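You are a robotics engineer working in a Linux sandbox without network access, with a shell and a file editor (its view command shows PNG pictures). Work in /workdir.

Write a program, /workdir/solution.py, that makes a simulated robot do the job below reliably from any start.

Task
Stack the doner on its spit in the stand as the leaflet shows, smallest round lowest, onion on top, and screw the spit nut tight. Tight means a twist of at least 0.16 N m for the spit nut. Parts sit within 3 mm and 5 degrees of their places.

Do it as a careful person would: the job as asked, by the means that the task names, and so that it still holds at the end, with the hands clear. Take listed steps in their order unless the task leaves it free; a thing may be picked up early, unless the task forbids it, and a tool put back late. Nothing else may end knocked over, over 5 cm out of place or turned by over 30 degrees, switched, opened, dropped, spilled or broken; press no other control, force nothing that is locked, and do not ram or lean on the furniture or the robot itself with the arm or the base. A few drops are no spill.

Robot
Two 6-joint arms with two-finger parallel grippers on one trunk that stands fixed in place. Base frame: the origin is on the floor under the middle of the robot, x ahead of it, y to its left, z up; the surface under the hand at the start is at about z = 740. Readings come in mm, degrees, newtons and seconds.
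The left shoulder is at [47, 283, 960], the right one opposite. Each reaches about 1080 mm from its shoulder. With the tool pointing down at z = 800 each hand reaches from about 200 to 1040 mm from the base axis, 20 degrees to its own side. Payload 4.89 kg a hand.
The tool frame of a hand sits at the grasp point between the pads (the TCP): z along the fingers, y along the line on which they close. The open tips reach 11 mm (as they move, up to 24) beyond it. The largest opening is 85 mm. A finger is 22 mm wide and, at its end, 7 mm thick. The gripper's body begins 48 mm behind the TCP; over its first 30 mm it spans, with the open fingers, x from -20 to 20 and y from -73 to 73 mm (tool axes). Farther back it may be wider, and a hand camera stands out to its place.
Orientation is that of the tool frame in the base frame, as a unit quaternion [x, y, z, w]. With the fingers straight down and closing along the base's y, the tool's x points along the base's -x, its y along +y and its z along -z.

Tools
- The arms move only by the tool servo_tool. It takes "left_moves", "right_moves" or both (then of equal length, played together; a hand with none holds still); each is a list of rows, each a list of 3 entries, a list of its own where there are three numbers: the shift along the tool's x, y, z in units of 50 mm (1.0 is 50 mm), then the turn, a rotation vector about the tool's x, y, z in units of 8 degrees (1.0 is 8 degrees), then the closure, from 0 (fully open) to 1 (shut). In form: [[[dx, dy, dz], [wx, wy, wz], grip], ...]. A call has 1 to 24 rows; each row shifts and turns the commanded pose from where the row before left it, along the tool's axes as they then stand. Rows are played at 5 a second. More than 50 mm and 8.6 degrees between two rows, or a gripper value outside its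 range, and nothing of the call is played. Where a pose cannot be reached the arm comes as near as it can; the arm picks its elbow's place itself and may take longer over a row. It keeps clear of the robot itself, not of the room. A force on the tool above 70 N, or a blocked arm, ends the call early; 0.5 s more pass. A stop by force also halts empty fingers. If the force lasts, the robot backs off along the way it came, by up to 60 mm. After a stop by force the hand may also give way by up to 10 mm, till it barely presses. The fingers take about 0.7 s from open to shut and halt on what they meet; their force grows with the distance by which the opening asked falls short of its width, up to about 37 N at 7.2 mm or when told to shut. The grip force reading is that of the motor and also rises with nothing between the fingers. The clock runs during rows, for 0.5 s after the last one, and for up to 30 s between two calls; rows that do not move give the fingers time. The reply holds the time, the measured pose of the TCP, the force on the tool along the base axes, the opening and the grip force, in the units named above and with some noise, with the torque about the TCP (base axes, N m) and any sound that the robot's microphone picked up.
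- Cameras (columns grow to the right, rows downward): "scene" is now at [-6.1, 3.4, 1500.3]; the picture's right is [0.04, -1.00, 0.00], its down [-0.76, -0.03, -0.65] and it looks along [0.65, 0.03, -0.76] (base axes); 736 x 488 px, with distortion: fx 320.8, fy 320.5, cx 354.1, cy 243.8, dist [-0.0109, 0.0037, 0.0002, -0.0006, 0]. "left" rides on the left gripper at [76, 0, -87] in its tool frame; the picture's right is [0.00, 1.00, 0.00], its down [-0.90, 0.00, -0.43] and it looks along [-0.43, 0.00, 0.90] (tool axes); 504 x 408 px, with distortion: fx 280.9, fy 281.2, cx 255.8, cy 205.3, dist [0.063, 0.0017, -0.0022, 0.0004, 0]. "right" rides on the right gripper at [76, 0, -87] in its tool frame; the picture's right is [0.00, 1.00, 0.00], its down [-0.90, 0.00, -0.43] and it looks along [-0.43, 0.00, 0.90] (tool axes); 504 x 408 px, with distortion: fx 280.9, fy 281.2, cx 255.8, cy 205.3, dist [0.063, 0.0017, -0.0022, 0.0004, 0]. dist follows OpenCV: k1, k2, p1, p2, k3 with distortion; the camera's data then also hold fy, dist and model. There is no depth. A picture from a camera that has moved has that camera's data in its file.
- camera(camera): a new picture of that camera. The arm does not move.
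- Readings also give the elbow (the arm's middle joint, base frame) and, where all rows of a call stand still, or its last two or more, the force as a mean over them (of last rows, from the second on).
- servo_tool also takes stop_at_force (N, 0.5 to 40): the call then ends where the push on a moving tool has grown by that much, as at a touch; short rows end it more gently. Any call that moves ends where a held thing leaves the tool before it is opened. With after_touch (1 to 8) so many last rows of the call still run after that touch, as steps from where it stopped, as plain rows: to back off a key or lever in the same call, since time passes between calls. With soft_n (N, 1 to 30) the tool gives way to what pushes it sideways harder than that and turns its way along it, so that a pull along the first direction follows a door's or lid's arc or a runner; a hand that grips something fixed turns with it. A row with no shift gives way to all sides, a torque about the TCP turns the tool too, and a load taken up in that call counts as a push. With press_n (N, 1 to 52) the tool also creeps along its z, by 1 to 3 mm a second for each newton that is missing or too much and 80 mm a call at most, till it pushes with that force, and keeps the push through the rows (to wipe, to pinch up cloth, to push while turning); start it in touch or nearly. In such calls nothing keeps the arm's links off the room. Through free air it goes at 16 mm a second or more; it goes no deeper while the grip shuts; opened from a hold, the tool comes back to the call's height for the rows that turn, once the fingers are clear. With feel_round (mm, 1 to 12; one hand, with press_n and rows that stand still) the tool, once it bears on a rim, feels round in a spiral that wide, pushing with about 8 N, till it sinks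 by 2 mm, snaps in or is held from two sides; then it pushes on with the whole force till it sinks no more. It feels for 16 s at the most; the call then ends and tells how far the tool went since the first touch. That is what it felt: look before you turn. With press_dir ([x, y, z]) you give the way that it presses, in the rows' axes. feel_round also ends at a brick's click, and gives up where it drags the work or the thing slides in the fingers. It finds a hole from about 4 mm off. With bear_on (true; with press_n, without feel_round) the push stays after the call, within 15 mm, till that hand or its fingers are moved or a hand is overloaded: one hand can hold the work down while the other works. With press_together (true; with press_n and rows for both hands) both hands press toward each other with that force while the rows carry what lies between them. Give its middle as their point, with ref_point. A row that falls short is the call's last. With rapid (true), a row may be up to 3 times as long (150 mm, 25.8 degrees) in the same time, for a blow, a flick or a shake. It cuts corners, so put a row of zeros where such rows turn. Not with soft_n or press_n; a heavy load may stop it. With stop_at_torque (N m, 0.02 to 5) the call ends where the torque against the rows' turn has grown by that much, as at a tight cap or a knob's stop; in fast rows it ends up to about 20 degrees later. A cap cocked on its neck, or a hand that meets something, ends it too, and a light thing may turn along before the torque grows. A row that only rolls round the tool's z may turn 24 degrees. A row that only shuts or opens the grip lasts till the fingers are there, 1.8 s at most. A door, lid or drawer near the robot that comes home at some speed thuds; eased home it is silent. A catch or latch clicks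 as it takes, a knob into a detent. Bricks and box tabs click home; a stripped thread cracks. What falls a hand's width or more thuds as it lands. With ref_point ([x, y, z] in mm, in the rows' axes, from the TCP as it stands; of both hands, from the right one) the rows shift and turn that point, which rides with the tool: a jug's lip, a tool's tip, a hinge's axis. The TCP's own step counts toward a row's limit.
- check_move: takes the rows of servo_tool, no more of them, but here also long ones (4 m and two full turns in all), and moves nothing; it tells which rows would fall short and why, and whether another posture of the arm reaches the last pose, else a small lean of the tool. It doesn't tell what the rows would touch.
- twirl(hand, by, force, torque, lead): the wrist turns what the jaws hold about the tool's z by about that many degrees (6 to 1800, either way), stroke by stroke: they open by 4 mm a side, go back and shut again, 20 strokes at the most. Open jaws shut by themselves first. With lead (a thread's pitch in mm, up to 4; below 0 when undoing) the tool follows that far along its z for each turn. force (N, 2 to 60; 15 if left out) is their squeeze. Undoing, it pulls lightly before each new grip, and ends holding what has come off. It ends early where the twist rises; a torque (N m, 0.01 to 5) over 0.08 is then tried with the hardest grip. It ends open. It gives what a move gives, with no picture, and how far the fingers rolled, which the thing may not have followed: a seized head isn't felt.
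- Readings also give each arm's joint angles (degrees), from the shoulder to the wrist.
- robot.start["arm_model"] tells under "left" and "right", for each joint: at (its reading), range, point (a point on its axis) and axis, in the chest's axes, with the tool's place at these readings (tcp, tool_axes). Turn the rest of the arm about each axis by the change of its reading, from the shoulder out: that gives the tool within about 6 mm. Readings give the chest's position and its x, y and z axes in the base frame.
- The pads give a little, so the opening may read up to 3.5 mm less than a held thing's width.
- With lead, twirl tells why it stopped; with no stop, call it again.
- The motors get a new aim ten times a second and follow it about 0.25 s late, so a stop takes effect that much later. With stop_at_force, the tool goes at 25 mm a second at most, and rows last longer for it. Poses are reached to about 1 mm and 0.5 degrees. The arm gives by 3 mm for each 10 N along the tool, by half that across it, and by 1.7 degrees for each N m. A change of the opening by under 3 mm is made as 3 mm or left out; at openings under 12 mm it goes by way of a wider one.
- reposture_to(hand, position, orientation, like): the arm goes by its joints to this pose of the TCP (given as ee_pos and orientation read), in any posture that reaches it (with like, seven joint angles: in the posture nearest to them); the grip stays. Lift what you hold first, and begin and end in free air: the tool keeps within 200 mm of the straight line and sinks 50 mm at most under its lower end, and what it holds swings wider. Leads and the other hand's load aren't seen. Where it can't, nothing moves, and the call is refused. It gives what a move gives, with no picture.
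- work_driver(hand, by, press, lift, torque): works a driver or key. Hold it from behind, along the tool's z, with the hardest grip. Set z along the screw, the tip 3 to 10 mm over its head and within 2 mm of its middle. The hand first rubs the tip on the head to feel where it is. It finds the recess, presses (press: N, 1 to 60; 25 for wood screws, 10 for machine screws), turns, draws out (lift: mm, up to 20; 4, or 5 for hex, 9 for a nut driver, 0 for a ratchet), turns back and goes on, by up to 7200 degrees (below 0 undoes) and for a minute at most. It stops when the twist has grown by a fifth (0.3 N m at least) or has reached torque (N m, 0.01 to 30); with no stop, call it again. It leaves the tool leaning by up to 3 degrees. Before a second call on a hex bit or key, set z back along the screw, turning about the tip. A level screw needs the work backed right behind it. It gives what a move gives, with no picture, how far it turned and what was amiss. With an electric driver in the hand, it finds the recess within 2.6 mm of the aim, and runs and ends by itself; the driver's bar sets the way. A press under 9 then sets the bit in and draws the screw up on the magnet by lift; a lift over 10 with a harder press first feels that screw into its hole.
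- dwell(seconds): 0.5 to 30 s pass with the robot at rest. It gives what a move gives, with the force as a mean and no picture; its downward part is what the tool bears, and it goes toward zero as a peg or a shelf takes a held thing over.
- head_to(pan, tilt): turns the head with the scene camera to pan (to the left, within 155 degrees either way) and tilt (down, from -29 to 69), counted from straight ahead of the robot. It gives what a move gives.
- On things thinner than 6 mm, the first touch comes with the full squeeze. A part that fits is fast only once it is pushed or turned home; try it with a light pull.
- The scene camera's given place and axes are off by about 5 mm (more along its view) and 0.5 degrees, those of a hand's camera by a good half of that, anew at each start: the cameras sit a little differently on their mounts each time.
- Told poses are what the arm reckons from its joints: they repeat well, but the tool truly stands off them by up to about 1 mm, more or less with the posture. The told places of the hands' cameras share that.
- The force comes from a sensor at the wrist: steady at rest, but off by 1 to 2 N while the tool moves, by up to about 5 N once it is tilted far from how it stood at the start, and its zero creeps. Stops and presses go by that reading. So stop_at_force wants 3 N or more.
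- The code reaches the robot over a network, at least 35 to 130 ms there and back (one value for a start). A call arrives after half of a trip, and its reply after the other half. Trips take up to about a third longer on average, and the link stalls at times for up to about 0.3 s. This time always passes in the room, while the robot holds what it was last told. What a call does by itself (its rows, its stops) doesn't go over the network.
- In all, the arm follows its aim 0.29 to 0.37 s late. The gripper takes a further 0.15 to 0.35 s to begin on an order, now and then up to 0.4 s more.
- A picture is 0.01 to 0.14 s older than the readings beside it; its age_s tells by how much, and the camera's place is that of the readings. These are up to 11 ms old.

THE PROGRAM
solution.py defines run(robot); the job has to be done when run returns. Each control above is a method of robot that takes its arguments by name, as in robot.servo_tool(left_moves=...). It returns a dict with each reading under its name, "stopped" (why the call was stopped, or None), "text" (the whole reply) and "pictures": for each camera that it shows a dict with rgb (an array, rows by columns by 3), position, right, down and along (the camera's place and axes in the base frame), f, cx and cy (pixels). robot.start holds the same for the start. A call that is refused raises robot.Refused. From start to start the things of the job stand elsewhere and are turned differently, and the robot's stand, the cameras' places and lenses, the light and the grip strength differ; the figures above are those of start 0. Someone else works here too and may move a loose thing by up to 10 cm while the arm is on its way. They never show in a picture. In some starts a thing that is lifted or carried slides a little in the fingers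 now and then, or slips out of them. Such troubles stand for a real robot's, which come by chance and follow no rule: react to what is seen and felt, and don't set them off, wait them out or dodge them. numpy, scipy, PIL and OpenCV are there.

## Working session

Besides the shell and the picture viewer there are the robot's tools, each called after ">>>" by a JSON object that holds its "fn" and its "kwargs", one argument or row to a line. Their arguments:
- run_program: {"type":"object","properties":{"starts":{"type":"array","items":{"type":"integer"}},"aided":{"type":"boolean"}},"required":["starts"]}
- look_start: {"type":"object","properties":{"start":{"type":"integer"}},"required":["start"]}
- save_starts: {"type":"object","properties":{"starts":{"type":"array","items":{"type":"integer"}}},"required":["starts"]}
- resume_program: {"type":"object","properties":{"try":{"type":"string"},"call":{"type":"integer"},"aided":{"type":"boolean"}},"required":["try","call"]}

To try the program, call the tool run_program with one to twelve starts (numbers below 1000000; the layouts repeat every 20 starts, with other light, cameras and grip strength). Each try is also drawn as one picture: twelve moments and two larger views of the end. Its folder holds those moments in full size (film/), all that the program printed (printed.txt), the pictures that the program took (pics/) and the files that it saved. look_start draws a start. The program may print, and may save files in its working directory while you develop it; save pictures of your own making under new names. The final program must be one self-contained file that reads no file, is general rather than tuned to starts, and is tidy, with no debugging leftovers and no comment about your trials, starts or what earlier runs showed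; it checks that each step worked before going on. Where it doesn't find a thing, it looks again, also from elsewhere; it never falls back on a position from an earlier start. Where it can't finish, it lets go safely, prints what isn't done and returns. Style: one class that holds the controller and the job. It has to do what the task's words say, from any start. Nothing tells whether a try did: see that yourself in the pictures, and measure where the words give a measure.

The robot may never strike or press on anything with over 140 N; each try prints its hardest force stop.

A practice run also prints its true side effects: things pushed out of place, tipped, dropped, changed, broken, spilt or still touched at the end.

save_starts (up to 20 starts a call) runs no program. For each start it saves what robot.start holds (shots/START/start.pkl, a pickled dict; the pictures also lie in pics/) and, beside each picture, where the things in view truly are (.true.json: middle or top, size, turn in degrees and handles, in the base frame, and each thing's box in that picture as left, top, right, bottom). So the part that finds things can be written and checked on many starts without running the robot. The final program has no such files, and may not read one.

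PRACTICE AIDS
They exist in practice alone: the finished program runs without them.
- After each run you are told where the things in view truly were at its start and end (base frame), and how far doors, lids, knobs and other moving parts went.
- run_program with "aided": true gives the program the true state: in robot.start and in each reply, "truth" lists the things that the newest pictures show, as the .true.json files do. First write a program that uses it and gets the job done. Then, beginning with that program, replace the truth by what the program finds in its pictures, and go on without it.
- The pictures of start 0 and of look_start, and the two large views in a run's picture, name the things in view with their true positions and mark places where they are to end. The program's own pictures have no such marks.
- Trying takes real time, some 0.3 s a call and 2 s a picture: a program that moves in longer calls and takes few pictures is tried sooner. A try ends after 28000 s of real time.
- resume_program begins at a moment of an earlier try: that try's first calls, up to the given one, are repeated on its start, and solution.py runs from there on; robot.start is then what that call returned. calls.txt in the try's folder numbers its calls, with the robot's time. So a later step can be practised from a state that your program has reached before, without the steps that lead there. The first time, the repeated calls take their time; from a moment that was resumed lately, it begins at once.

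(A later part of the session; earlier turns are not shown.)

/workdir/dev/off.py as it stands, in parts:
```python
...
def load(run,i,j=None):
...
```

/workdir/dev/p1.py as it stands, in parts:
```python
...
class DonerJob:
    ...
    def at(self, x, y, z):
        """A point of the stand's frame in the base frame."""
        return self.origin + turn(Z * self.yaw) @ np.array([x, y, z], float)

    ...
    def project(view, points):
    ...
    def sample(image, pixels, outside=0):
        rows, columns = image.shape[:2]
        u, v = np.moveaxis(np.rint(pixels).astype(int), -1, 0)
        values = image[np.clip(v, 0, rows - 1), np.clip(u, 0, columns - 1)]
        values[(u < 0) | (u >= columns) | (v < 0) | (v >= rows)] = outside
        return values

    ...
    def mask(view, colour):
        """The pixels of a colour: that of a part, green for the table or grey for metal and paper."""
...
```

View /workdir/v/a.png

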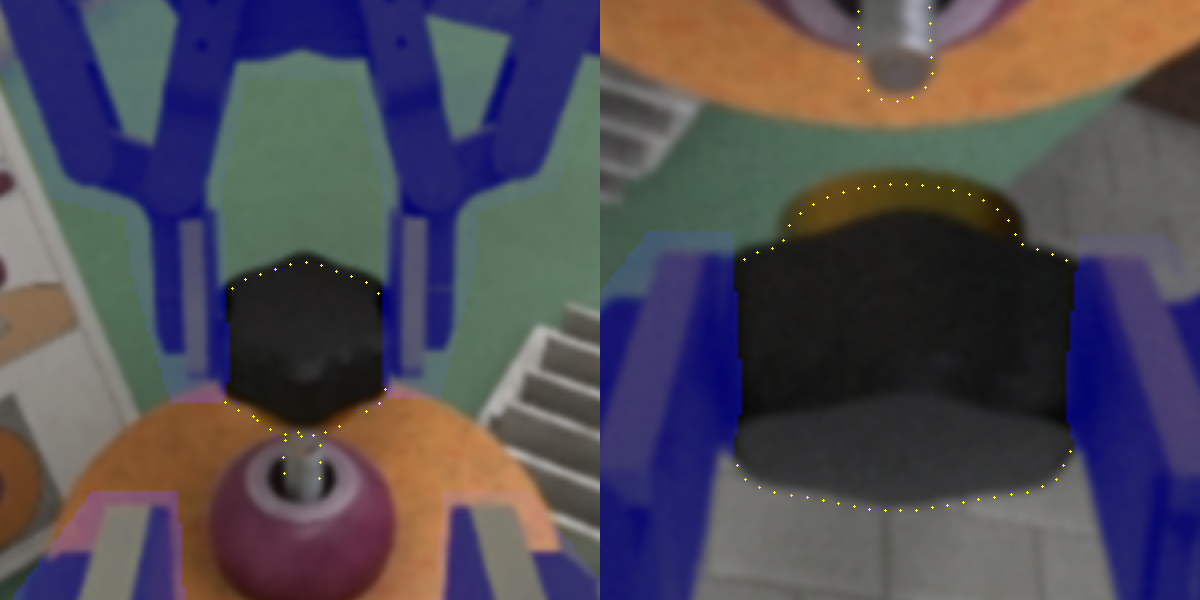

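```bash
cd /workdir/dev; cp p1.py p1.bak13; cp p2.py p2.bak13; cp p3.py p3.bak13
cat > t13.py <<'E'
from off import *
ims=[]
for s in (20,29,31,37):
    j,v=load(f'013_start{s}',18)
    xs,ys=np.arange(-120,-480,-1.0),np.arange(-400,401,20.0)
    P=np.array([[j.at(x,y,0) for x in xs] for y in ys]); px=j.project(v,P)
    g=j.sample(j.mask(v,'green'),px); h=j.sample(v.hidden,px,1)
    out=[]
    for y,a,b in zip(ys,g,h):
        k=np.flatnonzero(a)
        if len(k)>20 and k[-1]+20<len(xs) and not b[k[-1]-10:k[-1]+20].any(): out.append((y,xs[k[-1]]))
    out=np.array(out); print(s,j.origin.round(),round(j.yaw,1),np.polyfit(out[:,0],out[:,1],1),out[:,1])
E
python3 t13.py; cd ..; python3 -c "
import cv2,numpy as np
a=cv2.imread('runs/013_start20/film.png'); print(a.shape)
h,w=a.shape[:2]
cv2.imwrite('v/a.png',cv2.resize(a[int(h*.6):],None,fx=.8,fy=.8,interpolation=cv2.INTER_AREA))"
```

```text
20 [698. -29. 740.] -4.2 [  -0.07 -270.83] [-147. -274. -273. -273. -274. -274. -274. -274. -275. -274. -275. -275. -274. -275. -275. -275. -275. -275. -275. -275. -275. -275. -275. -275. -273.]
29 [755.  86. 740.] 4.4 [  -0.   -274.26] [-274. -273. -275. -274. -275. -274. -273. -274. -274. -274. -274. -274. -274. -275. -275. -275. -274. -275. -274. -275. -274. -275. -274. -274.]
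31 [635.  66. 740.] 1.7 [  -0.   -275.15] [-274. -273. -274. -275. -276. -274. -275. -275. -276. -276. -275. -275. -275. -275. -275. -275. -275. -276. -276. -275. -276. -275. -276.]
37 [820. -42. 740.] 5.2 [  -0.   -274.05] [-274. -273. -273. -275. -274. -274. -273. -273. -274. -273. -275. -273. -275. -274. -273. -275. -274. -275. -274. -275. -275. -274. -274.]
(1000, 1280, 3)
```

View /workdir/v/a.png

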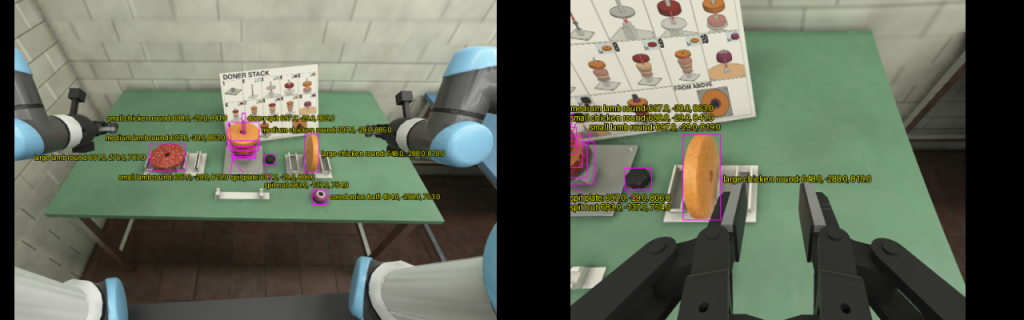

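```bash
cd /workdir/dev && ls && wc -l p1.py p2.py p3.py dbg.py && cat p1.py
```

```text
base.py
build.sh
cal1.py
cal2.py
clear.py
dbg.py
dry.py
fit.py
m1.py
m2.py
mont.py
off.py
p1.bak12
p1.bak13
p1.py
p2.bak12
p2.bak13
p2.py
p3.bak12
p3.bak13
p3.py
sum.sh
t1.py
t10.py
t11.py
t12.py
t13.py
t2.py
t3.py
t4.py
t5.py
t6.py
t7.py
t8.py
t9.py
vis.py
z.py
  527 p1.py
  188 p2.py
  348 p3.py
   99 dbg.py
 1162 total
"""Stacks a doner on its spit as the leaflet shows and screws the spit nut tight.

Lengths are in mm, angles in degrees, forces in N. The stand's frame has its origin on the table
under the socket. A part's own z axis points up once it is on the spit.
"""
from functools import lru_cache
from types import SimpleNamespace

import cv2
import numpy as np
from scipy.optimize import least_squares
from scipy.spatial.transform import Rotation

SIDE = {"left": 1, "right": -1}
OTHER = {"left": "right", "right": "left"}
X, Y, Z = np.eye(3)
DOWN = np.diag([-1.0, 1.0, -1.0])
OPEN = 85.0
CAMERA_AT = np.array([76.0, 0.0, -87.0])
CAMERA_ALONG = np.array([-0.43, 0.0, 0.903])
SHOULDER = np.array([60.0, 420.0, 960.0])
UPPER_ARM, FOREARM, WRIST_ASIDE, WRIST_LINK, WRIST_BEHIND = 425.0, 392.0, 134.0, 100.0, 242.0

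TABLE = 740.0
TRAVEL = 300.0              # heights from here on count from the table
STAND_HALF, STAND_TOP = 79.4, 6.0
SOCKET_TOP, SOCKET_FLOOR = 48.0, 8.0
SPIT_LENGTH, COLLAR = 234.0, (48.0, 56.0)
SPIT_TIP = SOCKET_FLOOR + SPIT_LENGTH
SPIT_ON_REST, NUT_ON_TIP = 28.0, 250.7
RACK_FLOOR, RACK_WALL, SLOT_PITCH = 5.0, 42.0, 62.0
ROUNDS = (("small lamb", 44), ("small chicken", 50), ("medium lamb", 56),
          ("medium chicken", 62), ("large lamb", 68), ("large chicken", 74))
HUES = {"lamb": (-12, 17, 0.36), "chicken": (20, 44, 0.36), "onion": (-80, -12, 0.13)}  # from, to, least saturation
THREAD_PITCH, TIGHT, TWIST = 1.5, 0.16, 0.27


def turn(vector):
    return Rotation.from_rotvec(np.asarray(vector, float), degrees=True).as_matrix()


def turn_vector(matrix):
    return Rotation.from_matrix(matrix).as_rotvec(degrees=True)


def unit(vector):
    return vector / (np.linalg.norm(vector, axis=-1, keepdims=True) + 1e-12)


def swing(a, b):
    """The shortest turn that takes direction a to direction b."""
    axis = np.cross(a, b)
    return turn(unit(axis) * np.degrees(np.arctan2(np.linalg.norm(axis), a @ b)))


def lean(axis):
    return np.degrees(np.arccos(np.clip(axis[2], -1, 1)))


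def box(low, high):
    return np.array([[x, y, z] for x in (low[0], high[0]) for y in (low[1], high[1])
                     for z in (low[2], high[2])], float)


def lathe(*profile):
    a = np.linspace(0, 2 * np.pi, 72, endpoint=False)
    return np.concatenate([np.c_[r * np.cos(a), r * np.sin(a), np.full(len(a), z)] for r, z in profile])


def grid(*spans):
    """All combinations of offsets, each span given as (reach, step) or 0."""
    axes = [np.arange(-s[0], s[0] + 1e-6, s[1]) if s else [0.0] for s in spans]
    return np.stack(np.meshgrid(*axes, indexing="ij"), -1).reshape(-1, len(spans))


def make_part(name, colour, solids, radius, height, width, marks=(), trust=1.0, squeeze=0.0):
    """A part as convex solids about its middle, with rings marked on its top. The fingers meet it at its width and
    close as far as squeeze. Trust tells how true its outline is, and up to the height sunk something hides it."""
    return SimpleNamespace(name=name, colour=colour, solids=solids, radius=radius, height=height, width=width,
                           marks=list(marks), trust=trust, squeeze=squeeze, sunk=-10.0,
                           at=np.zeros(3), axes=np.eye(3), match=0.0, grasp=None)


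def placed(part, at, axes, **changes):
    """A copy of a part at another place."""
    return SimpleNamespace(**{**vars(part), "at": np.array(at, float), "axes": axes, **changes})


def make_parts():
    """The parts in the leaflet's order."""
    bar = np.r_[box((-4.5, -4.5, 0), (4.5, 4.5, 208)), box((-6, -6, 1.5), (6, 6, 202))]
    collar = lathe((18, COLLAR[0]), (18, COLLAR[1]))
    thread = lathe((4.8, 208), (4.8, 232.5), (3.5, SPIT_LENGTH))
    spit = make_part("spit", None, [s - Z * SPIT_LENGTH / 2 for s in (bar, collar, thread)], 18, SPIT_LENGTH, 12)
    plate = make_part("plate", None, [lathe((49.7, -2), (49.7, 2))], 50, 4, 4, [lathe((8.9, 2))])
    rounds = [make_part(name + " round", name.split()[1], [lathe((r - 3, -10), (r - 1, -8), (r - 1, 8), (r - 3, 10))],
                        r, 22, 22, [lathe((10.7, 11))], 0.15, 16.5 - (r - 44) / 10) for name, r in ROUNDS]
    onion = make_part("onion", "onion", [lathe((26, -13), (26.4, -6), (25.4, 1), (20.9, 8), (14.8, 12.4))],
                      27, 26, 54, [lathe((14.9, 12.4)), lathe((9.2, 12.4))], 0.6, 48)
    lobes = np.radians([a + b for a in range(0, 360, 60) for b in (-7, 0, 7)])
    knob = np.array([[r * np.cos(a), r * np.sin(a), z] for a in lobes for r, z in ((21.1, -5.4), (21.1, 8.8), (19, 12))])
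    nut = make_part("nut", "black", [knob, lathe((14, -13.7), (14, -5.4))], 21, 27.4, 42)
    return [spit, plate, *rounds, onion, nut]


def finger_solids(width):
    """The gripper's fingers and palm at an opening, as convex solids in the tool frame."""
    angle = np.arcsin((width / 2 - 5.7) / 57.5)
    drop, crank = 57.5 * np.cos(angle) - 77.5, np.radians(40) - angle
    knuckle = (37 + 31.7 * np.cos(crank - 0.12), -83.5 + 31.7 * np.sin(crank - 0.12))
    half = width / 2
    pad = [(11, half, drop + 44.5), (11, half + 7.5, drop + 44.5), (11, half + 15, drop + 14),
           (11, half + 15, drop), (11, half, drop)]
    link = [(14, half + 2, drop + 6), (14, half + 31, drop - 2), (14, *knuckle), (19, 8, -72)]
    solids = [box((-17, -38, -90), (17, 38, -48))]
    for shape in (pad, link):
        for side in (-1, 1):
            solids.append(np.array([(s * x, side * y, z) for x, y, z in shape for s in (-1, 1)]))
    return solids


@lru_cache
def hand_points(width):
    """Points on a gripper, its camera and its wrist in the tool frame, each with a radius."""
    solids = finger_solids(width) + [box((40, -24, -125), (102, 24, -75))]
    points = np.unique(np.concatenate([(s[:, None] + s).reshape(-1, 3) / 2 for s in solids]).round(), axis=0)
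    return np.r_[np.c_[points, np.zeros(len(points))], [(0, 0, -z, 43) for z in range(115, 240, 15)]]


def arm_at(hand, flipped, at, axes):
    """The degrees that the arm's joints have left at a pose of the tool, and balls that cover wrist and forearm."""
    side = SIDE[hand]
    shoulder = SHOULDER * (1, side, 1)
    wrist = at - WRIST_BEHIND * axes[:, 2] - shoulder
    bearing = np.arctan2(wrist[1], wrist[0]) + side * np.arcsin(min(1, WRIST_ASIDE / np.hypot(*wrist[:2])))
    ahead, across = np.array([np.cos(bearing), np.sin(bearing), 0]), np.array([-np.sin(bearing), np.cos(bearing), 0])
    link = unit(np.cross(axes[:, 2], across)) * (-1 if flipped else 1)
    joint = wrist - WRIST_LINK * link
    out, up = joint @ ahead, joint[2]
    elbow = np.arccos(np.clip((out ** 2 + up ** 2 - UPPER_ARM ** 2 - FOREARM ** 2) / (2 * UPPER_ARM * FOREARM), -1, 1))
    lift = np.arctan2(out, up) - np.arctan2(FOREARM * np.sin(elbow), UPPER_ARM + FOREARM * np.cos(elbow))
    bend = (np.degrees(lift + elbow - np.arctan2(link @ ahead, link[2])) + 166.5) % 360 - 76.5
    swivel, roll = np.degrees(np.arccos(np.clip([abs(axes[:, 2] @ across), -link @ axes[:, 0]], -1, 1)))
    slack = min(np.degrees(elbow) / 2 - 1, 160 - np.degrees(elbow), bend + 66, 273 - bend, swivel - 10, 175 - roll)
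    end = joint + side * WRIST_ASIDE * across
    forearm = unit(UPPER_ARM * (np.sin(lift) * ahead + np.cos(lift) * Z) - end)
    balls = [wrist + 20 * link, wrist - 40 * link, joint - 20 * side * across, (joint + end) / 2,
             *(end + np.outer(np.arange(0, FOREARM, 65), forearm))]
    return slack, np.c_[balls + shoulder, np.full(len(balls), 50.0)]


def distance(points, obstacle):
    """From points to a box of three half sizes or a cylinder of two, given with its middle and axes."""
    at, axes, half = obstacle
    local = np.abs((points - at) @ axes)
    if len(half) == 2:
        local = np.stack([np.hypot(local[..., 0], local[..., 1]), local[..., 2]], -1)
    beyond = local - half
    return np.linalg.norm(np.maximum(beyond, 0), axis=-1) + np.minimum(beyond.max(-1), 0)


class DonerJob:
    def __init__(self, robot):
        self.robot = robot
        self.now = robot.start
        self.aim = {hand: self.pose(hand) for hand in SIDE}
        self.opening = dict.fromkeys(SIDE, OPEN)
        self.flipped = dict.fromkeys(SIDE, False)
        self.held = dict.fromkeys(SIDE)
        self.mount = {camera: np.zeros(6) for camera in ("scene", *SIDE)}
        self.white = {camera: np.ones(3) for camera in self.mount}
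        self.parts = make_parts()
        self.spit, self.plate, *self.rounds, self.onion, self.nut = self.parts
        self.done = []
        self.origin, self.yaw = np.array([0, 0, TABLE]), 0.0
        self.fixtures = []
        self.balanced = set()

    # ------------------------------------------------------------------ moving

    def pose(self, hand):
        return (np.array(self.now[hand + "_ee_pos"], float),
                Rotation.from_quat(self.now[hand + "_orientation"]).as_matrix())

    def at(self, x, y, z):
        """A point of the stand's frame in the base frame."""
        return self.origin + turn(Z * self.yaw) @ np.array([x, y, z], float)

    def tool(self, heading, pitch, roll=0):
        """Fingers pitched up from straight down toward a heading of the stand's frame."""
        return turn(Z * (self.yaw + heading)) @ turn(-Y * pitch) @ DOWN @ turn(Z * roll)

    def play(self, hand, rows, **options):
        """Plays (shift, turn) rows and keeps track of the commanded pose. Tells whether they were stopped."""
        closure = float(np.clip(1 - self.opening[hand] / OPEN, 0, 1))
        for first in range(0, len(rows), 24):
            batch = rows[first:first + 24]
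            moves = [[(shift / 50).tolist(), (spin / 8).tolist(), closure] for shift, spin in batch]
            self.now = self.robot.servo_tool(**{hand + "_moves": moves}, **options)
            at, axes = self.aim[hand]
            for shift, spin in batch:
                at, axes = at + axes @ shift, axes @ turn(spin)
            true_at, true_axes = self.pose(hand)
            trust = 1.0 if self.now["stopped"] or np.linalg.norm(true_at - at) > 6 else 0.25
            self.aim[hand] = (at + trust * (true_at - at), axes @ turn(trust * turn_vector(axes.T @ true_axes)))
            if self.held[hand] and not self.holds(hand):
                part, self.held[hand] = self.held[hand], None
                raise InterruptedError(f"the {part.name} slipped out of the fingers")
            if self.now["stopped"]:
                return True
        return False

    def rest(self, hand, rows=1):
        self.play(hand, [(np.zeros(3), np.zeros(3))] * rows)

    def move(self, hand, *goals, step=45, settle=False, **options):
        """Goes through (position, axes) goals in straight lines, never winding the wrist past its stop."""
        home = self.tool(0, 60, 180) if self.flipped[hand] else self.tool(0, 0)

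        def split(axes):
            tilt = swing(home[:, 2], axes[:, 2])
            return np.r_[turn_vector(tilt), turn_vector((tilt @ home).T @ axes)[2]]

        rows, (at, axes) = [], self.aim[hand]
        for goal, goal_axes in goals:
            start, a, b = at, split(axes), split(goal_axes)
            count = int(max(np.linalg.norm(goal - at) / step, np.linalg.norm(turn_vector(axes.T @ goal_axes)) / 8.4))
            for count in range(count + 1, count + 60):
                shares = np.linspace(0, 1, count + 1)[:, None]
                path = [turn(c[:3]) @ home @ turn(Z * c[3]) for c in a + shares * (b - a)]
                spins = [turn_vector(p.T @ q) for p, q in zip(path, path[1:])]
                if np.linalg.norm(spins, axis=1).max() < 8.5:
                    break
            rows += [(p.T @ (goal - start) / count, spin) for p, spin in zip(path, spins)]
            at, axes = goal, goal_axes
        if settle:
            rows.append((np.zeros(3), np.zeros(3)))
        stopped = self.play(hand, rows, **options)
        if not options and (stopped or np.linalg.norm(self.pose(hand)[0] - at) > 8):
            raise RuntimeError(f"the {hand} hand did not get to its goal: {self.now['stopped'] or 'out of reach'}")
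        return stopped

    def shift(self, hand, by, **options):
        at, axes = self.aim[hand]
        return self.move(hand, (at + by, axes), **options)

    def grip(self, hand, opening):
        self.opening[hand] = opening
        self.rest(hand)
        for _ in range(3):
            before = self.now[hand + "_width"]
            if abs(before - opening) < 1.5:
                break
            self.rest(hand)
            if abs(self.now[hand + "_width"] - before) < 0.3:
                break

    def holds(self, hand):
        width = self.now[hand + "_width"]
        return width > max(self.opening[hand] + 1.2, 2.0) and self.now[hand + "_finger_force"] > 2

    def let_go(self, hand, opening):
        self.held[hand] = None
        self.grip(hand, opening)

    def waiting_pose(self, hand, flipped):
        return self.at(-170, SIDE[hand] * 380, TRAVEL + 20), self.tool(0, 55, 180) if flipped else self.tool(0, 0)

    def slack(self, hand, at, axes):
        return arm_at(hand, self.flipped[hand], at, axes)[0]

    def above(self, hand, at, axes):
        """The pose over this one at which the hand travels clear of everything, drawn in if that is out of reach."""
        top = np.r_[at[:2], max(at[2], TABLE + TRAVEL)]
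        inward = unit((SHOULDER * (1, SIDE[hand], 1) - top) * (1, 1, 0))
        tops = (top + by * inward for by in range(0, 200, 10))
        return next((point for point in tops if self.slack(hand, point, axes) > 4), top), axes

    def rise(self, hand):
        return self.above(hand, *self.aim[hand])

    def travel(self, hand, at, axes, **options):
        """Goes up, across and down to a pose."""
        self.move(hand, self.rise(hand), self.above(hand, at, axes), (at, axes), **options)

    def park(self, hand):
        self.move(hand, self.rise(hand), self.waiting_pose(hand, self.flipped[hand]))

    def set_wrist(self, hand, flipped):
        """Parks the hand. Flipped, the wrist rides above the tool, so that it can be level just over the table."""
        self.park(hand)
        if self.flipped[hand] != flipped:
            at, axes = self.waiting_pose(hand, flipped)
            like = list(self.now[hand + "_joint angles"])
            like[4:] = (-10, -90, 0) if flipped else (100, 90, 0)
            self.now = self.robot.reposture_to(hand=hand, position=at.tolist(), like=like,
                                               orientation=Rotation.from_matrix(axes).as_quat().tolist())
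            self.aim[hand] = self.pose(hand)
            self.flipped[hand] = self.now[hand + "_joint angles"][5] < 0
            if self.flipped[hand] != flipped:
                raise RuntimeError(f"the {hand} wrist did not turn over")

    # ------------------------------------------------------------------ seeing

    def look(self, camera):
        return self.make_view(camera, self.robot.camera(camera=camera)["pictures"][camera])

    def viewpoint(self, hand, target, heading, pitch, roll, distance):
        """The pose that has the target in the middle of the picture, drawn toward the shoulder if out of reach."""
        for k in range(12):
            axes = self.tool(heading - 4 * k * SIDE[hand], pitch + 3 * k, roll)
            at = target - axes @ (CAMERA_AT + (distance + 12 * k) * CAMERA_ALONG)
            if self.slack(hand, at, axes) > 8:
                break
        return at, axes

    def look_at(self, hand, target, *attitude):
        self.move(hand, self.viewpoint(hand, target, *attitude), settle=True)
        return self.look(hand)

    def make_view(self, camera, shot):
        view = SimpleNamespace(
            camera=camera, rgb=cv2.GaussianBlur((shot["rgb"] * self.white[camera]).astype(np.float32), (0, 0), 0.7),
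            told=(np.array(shot["position"], float), np.array([shot["right"], shot["down"], shot["along"]], float)),
            focal=np.array([shot["f"], shot.get("fy", shot["f"])]), centre=np.array([shot["cx"], shot["cy"]]),
            dist=np.array(shot.get("dist", np.zeros(5)), float), masks={})
        self.remount(view, self.mount[camera])
        view.hidden = np.zeros(view.rgb.shape[:2], np.uint8)
        for hand in SIDE:
            at, axes = self.pose(hand)
            solids = finger_solids(self.now[hand + "_width"])
            if hand != camera:
                solids += [lathe((42, -80), (42, -290)), box((40, -24, -125), (102, 24, -75))]
            for solid in solids:
                points = solid @ axes.T + at
                if ((points - view.at) @ view.axes[2]).min() > 5:
                    view.hidden |= self.paint(view, [points])
        view.hidden = cv2.dilate(view.hidden, np.ones((5, 5), np.uint8))
        view.hidden[[0, 1, 2, -3, -2, -1]] = view.hidden[:, [0, 1, 2, -3, -2, -1]] = 1
        return view

    @staticmethod
    def remount(view, mount):
        """Corrects the camera's told place by a shift and a turn in its own axes."""
        view.at, view.axes = view.told[0] + mount[:3] @ view.told[1], turn(mount[3:]).T @ view.told[1]

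    @staticmethod
    def project(view, points):
        c = (points - view.at) @ view.axes.T
        x, y = np.moveaxis(c[..., :2] / np.maximum(c[..., 2:], 1), -1, 0)
        k1, k2, p1, p2, k3 = view.dist
        r = np.minimum(x * x + y * y, 3)
        return np.stack([x * k + 2 * p1 * x * y + p2 * (r + 2 * x * x),
                         y * k + p1 * (r + 2 * y * y) + 2 * p2 * x * y], -1) * view.focal + view.centre

    @staticmethod
    def on_level(view, pixels, height):
        """Where the rays of these pixels meet the level at that height over the table."""
        ideal = (np.array(pixels, float).reshape(-1, 1, 2) - view.centre) / view.focal
        ideal = cv2.undistortPoints(ideal, np.eye(3), view.dist).reshape(-1, 2)
        rays = np.c_[ideal, np.ones(len(ideal))] @ view.axes
        return view.at + rays * ((TABLE + height - view.at[2]) / np.minimum(rays[:, 2:], -1e-3))

    @staticmethod
    def sample(image, pixels, outside=0):
        rows, columns = image.shape[:2]
        u, v = np.moveaxis(np.rint(pixels).astype(int), -1, 0)
        values = image[np.clip(v, 0, rows - 1), np.clip(u, 0, columns - 1)]
        values[(u < 0) | (u >= columns) | (v < 0) | (v >= rows)] = outside
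        return values

    def paint(self, view, solids):
        """The pixels that convex solids, given in the base frame, cover."""
        image = np.zeros(view.rgb.shape[:2], np.uint8)
        for points in solids:
            pixels = np.clip(self.project(view, points), -2000, 2000).astype(np.float32)
            cv2.fillConvexPoly(image, np.rint(cv2.convexHull(pixels) * 16).astype(np.int32), 1, shift=4)
        return image

    def cover(self, view, part):
        return self.paint(view, [solid @ part.axes.T + part.at for solid in part.solids])

    @staticmethod
    def mask(view, colour):
        """The pixels of a colour: that of a part, green for the table or grey for metal and paper."""
        if colour not in view.masks:
            hue, saturation, value = cv2.split(cv2.cvtColor(view.rgb, cv2.COLOR_RGB2HSV))
            green = (hue > 75) & (hue < 170) & (saturation > 0.15)
            light = np.median(value[green]) if green.any() else value.mean()
            if colour == "green":
                found = green
            elif colour == "grey":
                found = ~green & (saturation < 0.3) & (value > 0.6 * light)
            elif colour == "black":
                found = (saturation < 0.4) & (value < np.where(green, 0.5, 0.6) * light)
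            else:
                low, high, least = HUES[colour]
                found = ((hue - low) % 360 < high - low) & (saturation > least) & (value > 0.2 * light)
            view.masks[colour] = cv2.morphologyEx(found.astype(np.uint8), cv2.MORPH_CLOSE, np.ones((3, 3), np.uint8))
        return view.masks[colour]

    def outline(self, view, part, marks=False):
        """Visible points of a part's outline: in its own frame, as pixels, their outward normals and their weights."""
        found = []
        marks = part.marks if marks and unit(view.at - part.at) @ part.axes[:, 2] > 0.4 else []
        for index, solid in enumerate(part.solids + marks):
            world = solid @ part.axes.T + part.at
            c = (world - view.at) @ view.axes.T
            ring = cv2.convexHull((1000 * c[:, :2] / np.maximum(c[:, 2:], 1)).astype(np.float32), returnPoints=False)[:, 0]
            start, side = solid[ring], solid[np.roll(ring, -1)] - solid[ring]
            corners = self.project(view, world[ring])
            lengths = np.clip(np.linalg.norm(np.roll(corners, -1, 0) - corners, axis=1), 1e-6, 600)
            ends = np.r_[0, np.cumsum(lengths)]
            along = np.arange(0, ends[-1], 2.0)
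            k = np.searchsorted(ends, along, "right") - 1
            points = start[k] + side[k] * ((along - ends[k]) / lengths[k])[:, None]
            pixels = self.project(view, points @ part.axes.T + part.at)
            ahead = unit(self.project(view, (points + 0.01 * side[k]) @ part.axes.T + part.at) - pixels)
            hidden = view.hidden
            if index < len(part.solids) > 1:
                hidden = hidden | self.paint(view, [s @ part.axes.T + part.at for s in part.solids if s is not solid])
            keep = (self.sample(hidden, pixels, 1) == 0) & (points @ part.axes[2] + part.at[2] > TABLE + part.sunk)
            weights = np.full(keep.sum(), part.trust if index < len(part.solids) else 1.0)
            found.append((points[keep], pixels[keep], np.c_[ahead[:, 1], -ahead[:, 0]][keep], weights))
        return [np.concatenate(column) for column in zip(*found)]

    @staticmethod
    def edges(view, pixels, normals, reach):
        """For each pixel, the offset along its normal to the clearest edge nearby, and that edge's strength."""
        if not len(pixels):
            return np.zeros(0), np.zeros(0)
        offsets = np.arange(-reach - 2, reach + 2.01, 0.5)
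        taps = (pixels[:, None] + offsets[:, None] * normals[:, None]).astype(np.float32)
        profile = cv2.remap(view.rgb, taps[..., 0], taps[..., 1], cv2.INTER_LINEAR, borderMode=cv2.BORDER_REPLICATE)
        slope, offsets = np.linalg.norm(profile[:, :-4] - profile[:, 4:], axis=2), offsets[2:-2]
        k = np.argmax((slope * np.exp(-0.5 * (offsets / (1.2 * reach)) ** 2))[:, 2:-2], 1) + 2
        each = np.arange(len(k))
        k += (slope[each, k + 1] > slope[each, k]).astype(int) - (slope[each, k - 1] > slope[each, k])
        a, b, c = slope[each, k - 1], slope[each, k], slope[each, k + 1]
        return offsets[k] + 0.5 * np.clip((a - c) / (2 * np.minimum(a - 2 * b + c, -1e-6)), -1, 1), b

    def sweep(self, views, part, frame, offsets):
        """Moves the part to the best of many offsets (shift and turn, in the frame's axes). Gives its score."""
        ats = part.at + offsets[:, :3] @ frame.T
        turns = Rotation.from_rotvec(offsets[:, 3:] @ frame.T, degrees=True).as_matrix() @ part.axes
        score, total = np.zeros(len(offsets)), 1e-6
        for view in views:
            points, _, normals, _ = (column[::2] for column in self.outline(view, part))
            weights = 1 / (np.abs(normals @ normals.T) ** 8).sum(1) ** 0.7
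            pixels = self.project(view, points @ turns.transpose(0, 2, 1) + ats[:, None])
            inner, outer = pixels - 1.5 * normals, pixels + 1.5 * normals
            contrast = np.linalg.norm(self.sample(view.rgb, inner) - self.sample(view.rgb, outer), axis=2)
            gain = np.minimum(contrast / 25, 1)
            if part.colour:
                mask = self.mask(view, part.colour)
                gain = (gain + self.sample(mask, inner - 2 * normals) + 1 - self.sample(mask, outer)) / 3
            score += np.where(self.sample(view.hidden, pixels, 1), 0.5 if part.colour else 0.3, gain) @ weights
            total += weights.sum()
        best = np.argmax(score)
        part.at, part.axes = ats[best], turns[best]
        return score[best] / total

    def match_edges(self, view, part, reach, bias=0.0):
        """Pairs the part's outline with the nearest clear edges. Also tells which points are on theirs already."""
        points, pixels, normals, weights = self.outline(view, part, marks=True)
        offset, strength = self.edges(view, pixels + bias, normals, reach)
        goal = pixels + bias + offset[:, None] * normals
        return (view, points, goal, normals, weights * (strength > 6)), (strength > 6) & (abs(offset) < 1.5 / weights ** 0.3)

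    def gaps(self, match, at, axes, bias=0.0):
        view, points, goal, normals, weights = match
        gaps = ((self.project(view, points @ axes.T + at) + bias - goal) * normals).sum(1)
        return 0.5 * np.arcsinh(weights * gaps / 0.5)

    def fit(self, views, part, frame, freedom):
        """Fits the part's outline to the edges. Freedom is the likely error in shift and turn along the frame's
        axes; of several pictures each may be off by a pixel. Gives the share of the outline that lies on an edge."""
        at, axes, doubt = part.at, part.axes, 0.7 if len(views) > 1 else 0.0

        def place(values):
            offset = values[:6] * freedom
            part.at, part.axes = at + frame @ offset[:3], turn(frame @ offset[3:]) @ axes
            return doubt * values[6:].reshape(-1, 2)

        def misses(values):
            return np.concatenate([self.gaps(match, part.at, part.axes, bias)
                                   for bias, match in zip(place(values), matches)] + [values])

        values = np.zeros(6 + 2 * len(views))
        for reach in (4, 3, 2.5, 2.5):
            matches, close = zip(*(self.match_edges(view, part, reach, bias) for view, bias in zip(views, place(values))))
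            values = least_squares(misses, values, max_nfev=12).x
        place(values)
        close = np.concatenate(close)
        return close.sum() / max(len(close), 20)

    def blobs(self, view, colour, least=25):
        """Each patch of a colour as its pixels and their middle."""
        mask = cv2.morphologyEx(self.mask(view, colour) & (1 - view.hidden), cv2.MORPH_OPEN, np.ones((3, 3), np.uint8))
        count, labels, stats, middles = cv2.connectedComponentsWithStats(mask)
        return [(labels == i, middles[i]) for i in range(1, count) if stats[i, cv2.CC_STAT_AREA] >= least]

    def overlap(self, view, part, blob):
        cover = (cv2.erode(self.cover(view, part), np.ones((3, 3), np.uint8)) > 0) & (view.hidden == 0)
        return (cover & blob).sum() / max((cover | blob).sum(), 1)

    def find_slab(self, view, middle, reach, size, margin, angles):
        """Finds a grey rectangle with green table all round it. Gives its score, middle and turn."""
        cell = 4.0
        spots = grid((reach, cell), (reach, cell), 0).reshape(int(2 * reach / cell) + 1, -1, 3)
        inner = tuple(int(s / cell) | 1 for s in size[::-1])
        gap, outer = (tuple(n + 2 * int(m / cell) for n in inner) for m in (margin, margin + 12))
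        best = (-1.0, middle, 0.0)
        for angle in angles:
            points = spots @ turn(Z * angle).T + middle
            pixels = self.project(view, points)
            grey, green = (self.sample(self.mask(view, c) & (1 - view.hidden), pixels).astype(np.float32)
                           for c in ("grey", "green"))
            ring = cv2.boxFilter(green, -1, outer, normalize=False) - cv2.boxFilter(green, -1, gap, normalize=False)
            score = cv2.blur(grey, inner) * (ring / (np.prod(outer) - np.prod(gap))) ** 2
            score = cv2.GaussianBlur(score, (0, 0), 1)
            peak = np.unravel_index(np.argmax(score), score.shape)
            if score[peak] > best[0]:
                best = (float(score[peak]), points[peak], float(angle))
        return best
```

```bash
cd /workdir/dev && cat p2.py
```

```text
    # ------------------------------------------------------------------ finding things

    def scene_views(self):
        """Pictures of the head camera: as it stands, then turned to other sides."""
        yield self.look("scene")
        pan, tilt = self.now["head pan, tilt"]
        for other in (pan - 20, pan + 20, pan):
            self.robot.head_to(pan=other, tilt=tilt)
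            self.now = self.robot.dwell(seconds=0.5)
            yield self.look("scene")

    def stand_in(self, view):
        """The stand's base plate as this picture shows it, or None."""
        if view.camera == "scene":
            search = (self.on_level(view, view.centre, STAND_TOP)[0], 560, (150, 150), 8, np.arange(-44, 45, 4))
        else:
            search = (self.at(0, 0, STAND_TOP), 160, (150, 150), 8, self.yaw + np.arange(-4, 5, 2))
        score, at, yaw = self.find_slab(view, *search)
        stand = make_part("stand", None, [box((-STAND_HALF, -STAND_HALF, 0), (STAND_HALF, STAND_HALF, 0))], 0, 0, 0)
        stand.at, stand.axes = at, turn(Z * yaw)
        self.sweep([view], stand, np.eye(3), grid((6, 2), (6, 2), 0, 0, 0, (3, 1.5)))
        if score < 0.2 or self.fit([view], stand, np.eye(3), (5, 5, 0 if view.camera == "scene" else 4, 0, 0, 3)) < 0.4:
            return None
        if view.camera not in self.balanced:
            colour = np.median(view.rgb[self.cover(view, stand) > 0], axis=0)
            self.white[view.camera] = colour.mean() / colour
            self.balanced.add(view.camera)
        return stand

    def find_stand(self):
        for view in self.scene_views():
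            stand = self.stand_in(view)
            if stand:
                self.origin, self.yaw = np.r_[stand.at[:2], TABLE], turn_vector(stand.axes)[2]
                return
        raise RuntimeError("the stand is not in sight")

    def calibrate(self, hand, attitudes):
        """Views the stand from several sides and solves for its place and for the camera's on its mount."""
        views = []
        self.move(hand, self.rise(hand), (self.at(-120, SIDE[hand] * 60, TRAVEL), self.aim[hand][1]))
        for attitude in attitudes:
            view = self.look_at(hand, self.at(0, 0, 20), *attitude)
            stand = self.stand_in(view)
            if stand:
                views.append((view, stand))
                self.origin, self.yaw = np.r_[stand.at[:2], TABLE], turn_vector(stand.axes)[2]
        self.park(hand)
        if len(views) < 3:
            raise RuntimeError(f"the {hand} camera does not see the stand")
        return self.solve_mount(hand, views)

    def solve_mount(self, hand, views):
        def misses(values):
            for view, _ in views:
                self.remount(view, values[3:])
            gaps = [self.gaps(match, np.r_[values[:2], TABLE + STAND_TOP], turn(Z * values[2])) for match in matches]
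            return np.concatenate(gaps + [values[3:6] / 3, values[6:] / 0.3])

        values = np.r_[self.origin[:2], self.yaw, np.zeros(6)]
        for _ in range(3):
            matches = [self.match_edges(view, stand, 2)[0] for view, stand in views]
            values = least_squares(misses, values).x
            for _, stand in views:
                stand.at, stand.axes = np.r_[values[:2], TABLE + STAND_TOP], turn(Z * values[2])
        self.mount[hand] = values[3:]
        return values[:3]

    def find_rounds(self, view):
        """Matches each patch of meat with the round that would look as long, standing in a rack beside the stand."""
        frame = turn(Z * self.yaw)
        for colour in ("lamb", "chicken"):
            for blob, middle in self.blobs(view, colour, 400):
                for part in self.rounds:
                    at = self.on_level(view, middle, RACK_FLOOR + part.radius)[0]
                    if part.colour != colour or abs((at - self.origin) @ frame[:, 0]) > 130:
                        continue
                    guess = placed(part, at, frame @ turn(X * 90), sunk=RACK_WALL)
                    self.sweep([view], guess, frame, grid((12, 2), (8, 1), 0, 0, 0, 0))
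                    self.fit([view], guess, frame, (4, 4, 0, 0, 0, 0))
                    lengths = blob.any(1).sum() + 3, self.cover(view, guess).any(1).sum()
                    match = min(lengths) / max(lengths)
                    if match > max(0.93, part.match) and self.overlap(view, guess, blob) > 0.55:
                        part.at, part.axes, part.match = guess.at, guess.axes, match

    def find_plate(self, views):
        """Tries the free slots next to the rounds for the plate."""
        frame, found = turn(Z * self.yaw), [part for part in self.rounds if part.match]
        for part in found:
            for side in (-1, 1):
                at = np.r_[(part.at + side * SLOT_PITCH * frame[:, 1])[:2], TABLE + RACK_FLOOR + self.plate.radius]
                if min(np.linalg.norm((at - other.at)[:2]) for other in found) > SLOT_PITCH / 2:
                    guess = placed(self.plate, at, part.axes, sunk=RACK_WALL)
                    score = self.sweep(views, guess, frame, grid((1, 1), (3, 1), 0, 0, 0, 0))
                    if score > max(0.5, self.plate.match):
                        self.plate.at, self.plate.axes, self.plate.match = guess.at, guess.axes, score

    def survey_racks(self):
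        """Looks at both sides of the stand until the plate and all rounds are found."""
        views, discs = [], [self.plate, *self.rounds]
        for y, pitch in ((280, 45), (220, 35), (340, 55)):
            for hand, side in SIDE.items():
                views.append(self.look_at(hand, self.at(-30, side * y, 60), 0, pitch, 180, 300))
                self.find_rounds(views[-1])
            self.find_plate(views)
            if all(part.match for part in discs):
                break
        for part in discs:
            if not part.match:
                raise RuntimeError(f"the {part.name} is not in sight")
            foot = np.r_[part.at[:2], TABLE]
            self.fixtures += [(foot, turn(Z * self.yaw), half) for half in ((60, 42, 4), (46, 22, 37))]

    def spit_in(self, view):
        """The spit as it lies in this picture, tried both ways round, or None."""
        score, at, angle = self.find_slab(view, self.at(-130, 0, 20), 280, (24, 190), 20, np.arange(-90, 90, 5))
        guesses = []
        for way in (0, 180):
            frame = turn(Z * (angle + way))
            guess = placed(self.spit, np.r_[at[:2], TABLE + SPIT_ON_REST], frame @ turn(X * 90))
            self.sweep([view], guess, frame, grid((14, 2), (24, 3), 0, 0, 0, (4.5, 1.5)))
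            guesses.append((self.fit([view], guess, guess.axes, (3, 1, 3, 0, 2, 0)), guess))
        return max(guesses, key=lambda g: g[0])[1] if score > 0.5 else None

    def spot(self, view, part):
        """Looks for the onion or the nut standing on the table, and notes its place if it is there."""
        best = 0.5
        for blob, middle in self.blobs(view, part.colour):
            guess = placed(part, self.on_level(view, middle, part.height / 2)[0], np.eye(3))
            if np.linalg.norm(guess.at - self.origin) > 650 or self.overlap(view, guess, blob) < 0.3:
                continue
            self.sweep([view], guess, np.eye(3), grid((8, 2), (8, 2), 0, 0, 0, (20, 20) if part is self.nut else 0))
            cover = self.cover(view, guess)
            around = cv2.dilate(cover, np.ones((9, 9), np.uint8)) > cover | view.hidden
            match = self.overlap(view, guess, blob)
            if match > best and around.any() and self.mask(view, "green")[around].mean() > 0.3:
                best, part.at, part.axes, part.match = match, guess.at, guess.axes, match
        return best > 0.5

    def search(self, hand, part):
        """Looks for the onion or the nut with the head camera, then with the hand's from several places."""
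        self.park(hand)
        if self.spot(self.look("scene"), part):
            return
        for x, y in ((-40, -280), (60, -150), (0, 0), (-150, -100), (-120, -400), (60, -400), (-100, 120)):
            self.move(hand, (self.at(x, y, TRAVEL + 30), self.tool(0, 0)), settle=True)
            if self.spot(self.look(hand), part):
                return
        raise RuntimeError(f"the {part.name} is not in sight")

    def seat(self, part):
        """The height of a part's middle in the finished stack."""
        if part is self.spit:
            return SOCKET_FLOOR + SPIT_LENGTH / 2
        below = self.parts[1:[other.name for other in self.parts].index(part.name)]
        return SOCKET_FLOOR + COLLAR[1] + sum(other.height for other in below) + part.height / 2

    def watch(self, hand, height=SPIT_TIP + 20):
        """Sets a free, flipped hand beside the stand, clear of the other's way, with its camera on the spit."""
        at, axes = self.viewpoint(hand, self.at(0, 0, height), -SIDE[hand] * 60, 72, 180, 280)
        if np.linalg.norm(at - self.aim[hand][0]) > 3:
            self.travel(hand, at, axes, settle=True)

    def measure_grasp(self, hand):
        """Finds with both hand cameras where the held part sits between the pads."""
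        part, (at, axes) = self.held[hand], self.pose(hand)
        part.at, part.axes = at + axes @ part.grasp[0], axes @ part.grasp[1]
        views = [self.look(camera) for camera in SIDE]
        disc = part is self.plate or part in self.rounds
        if disc and part.axes[2, 2] < 0:
            part.axes = part.axes @ turn(X * 180)
        self.sweep(views, part, axes, grid((12, 1.5), 0, (12, 1.5), 0, 0 if disc else (12, 2), 0))
        if part is self.nut:
            self.sweep(views, part, part.axes, grid(0, 0, 0, 0, 0, (30, 5)))
        if self.fit(views, part, axes, (3, 0.5, 3, 1, 3, 4 if part is self.nut else 0.3)) > 0.3:
            part.grasp = axes.T @ (part.at - at), axes.T @ part.axes

    def sits_on_stack(self, part, height):
        """Whether pictures from both hands show the part upright on the spit's axis, its middle at that height."""
        views = [self.look(camera) for camera in SIDE]
        guess = placed(part, self.at(0, 0, height), turn(Z * self.yaw), sunk=SOCKET_TOP)
        if part is self.nut:
            self.sweep(views, guess, np.eye(3), grid(0, 0, 0, 0, 0, (30, 3)))
        share = self.fit(views, guess, np.eye(3), (2, 2, 2, 1.5, 1.5, 2 if part is self.nut else 0))
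        off = guess.at - self.at(0, 0, height)
        part.at, part.axes = guess.at, guess.axes
        return share > 0.55 and np.hypot(*off[:2]) < 4.5 and abs(off[2]) < 4.5 and lean(guess.axes[:, 2]) < 5
```

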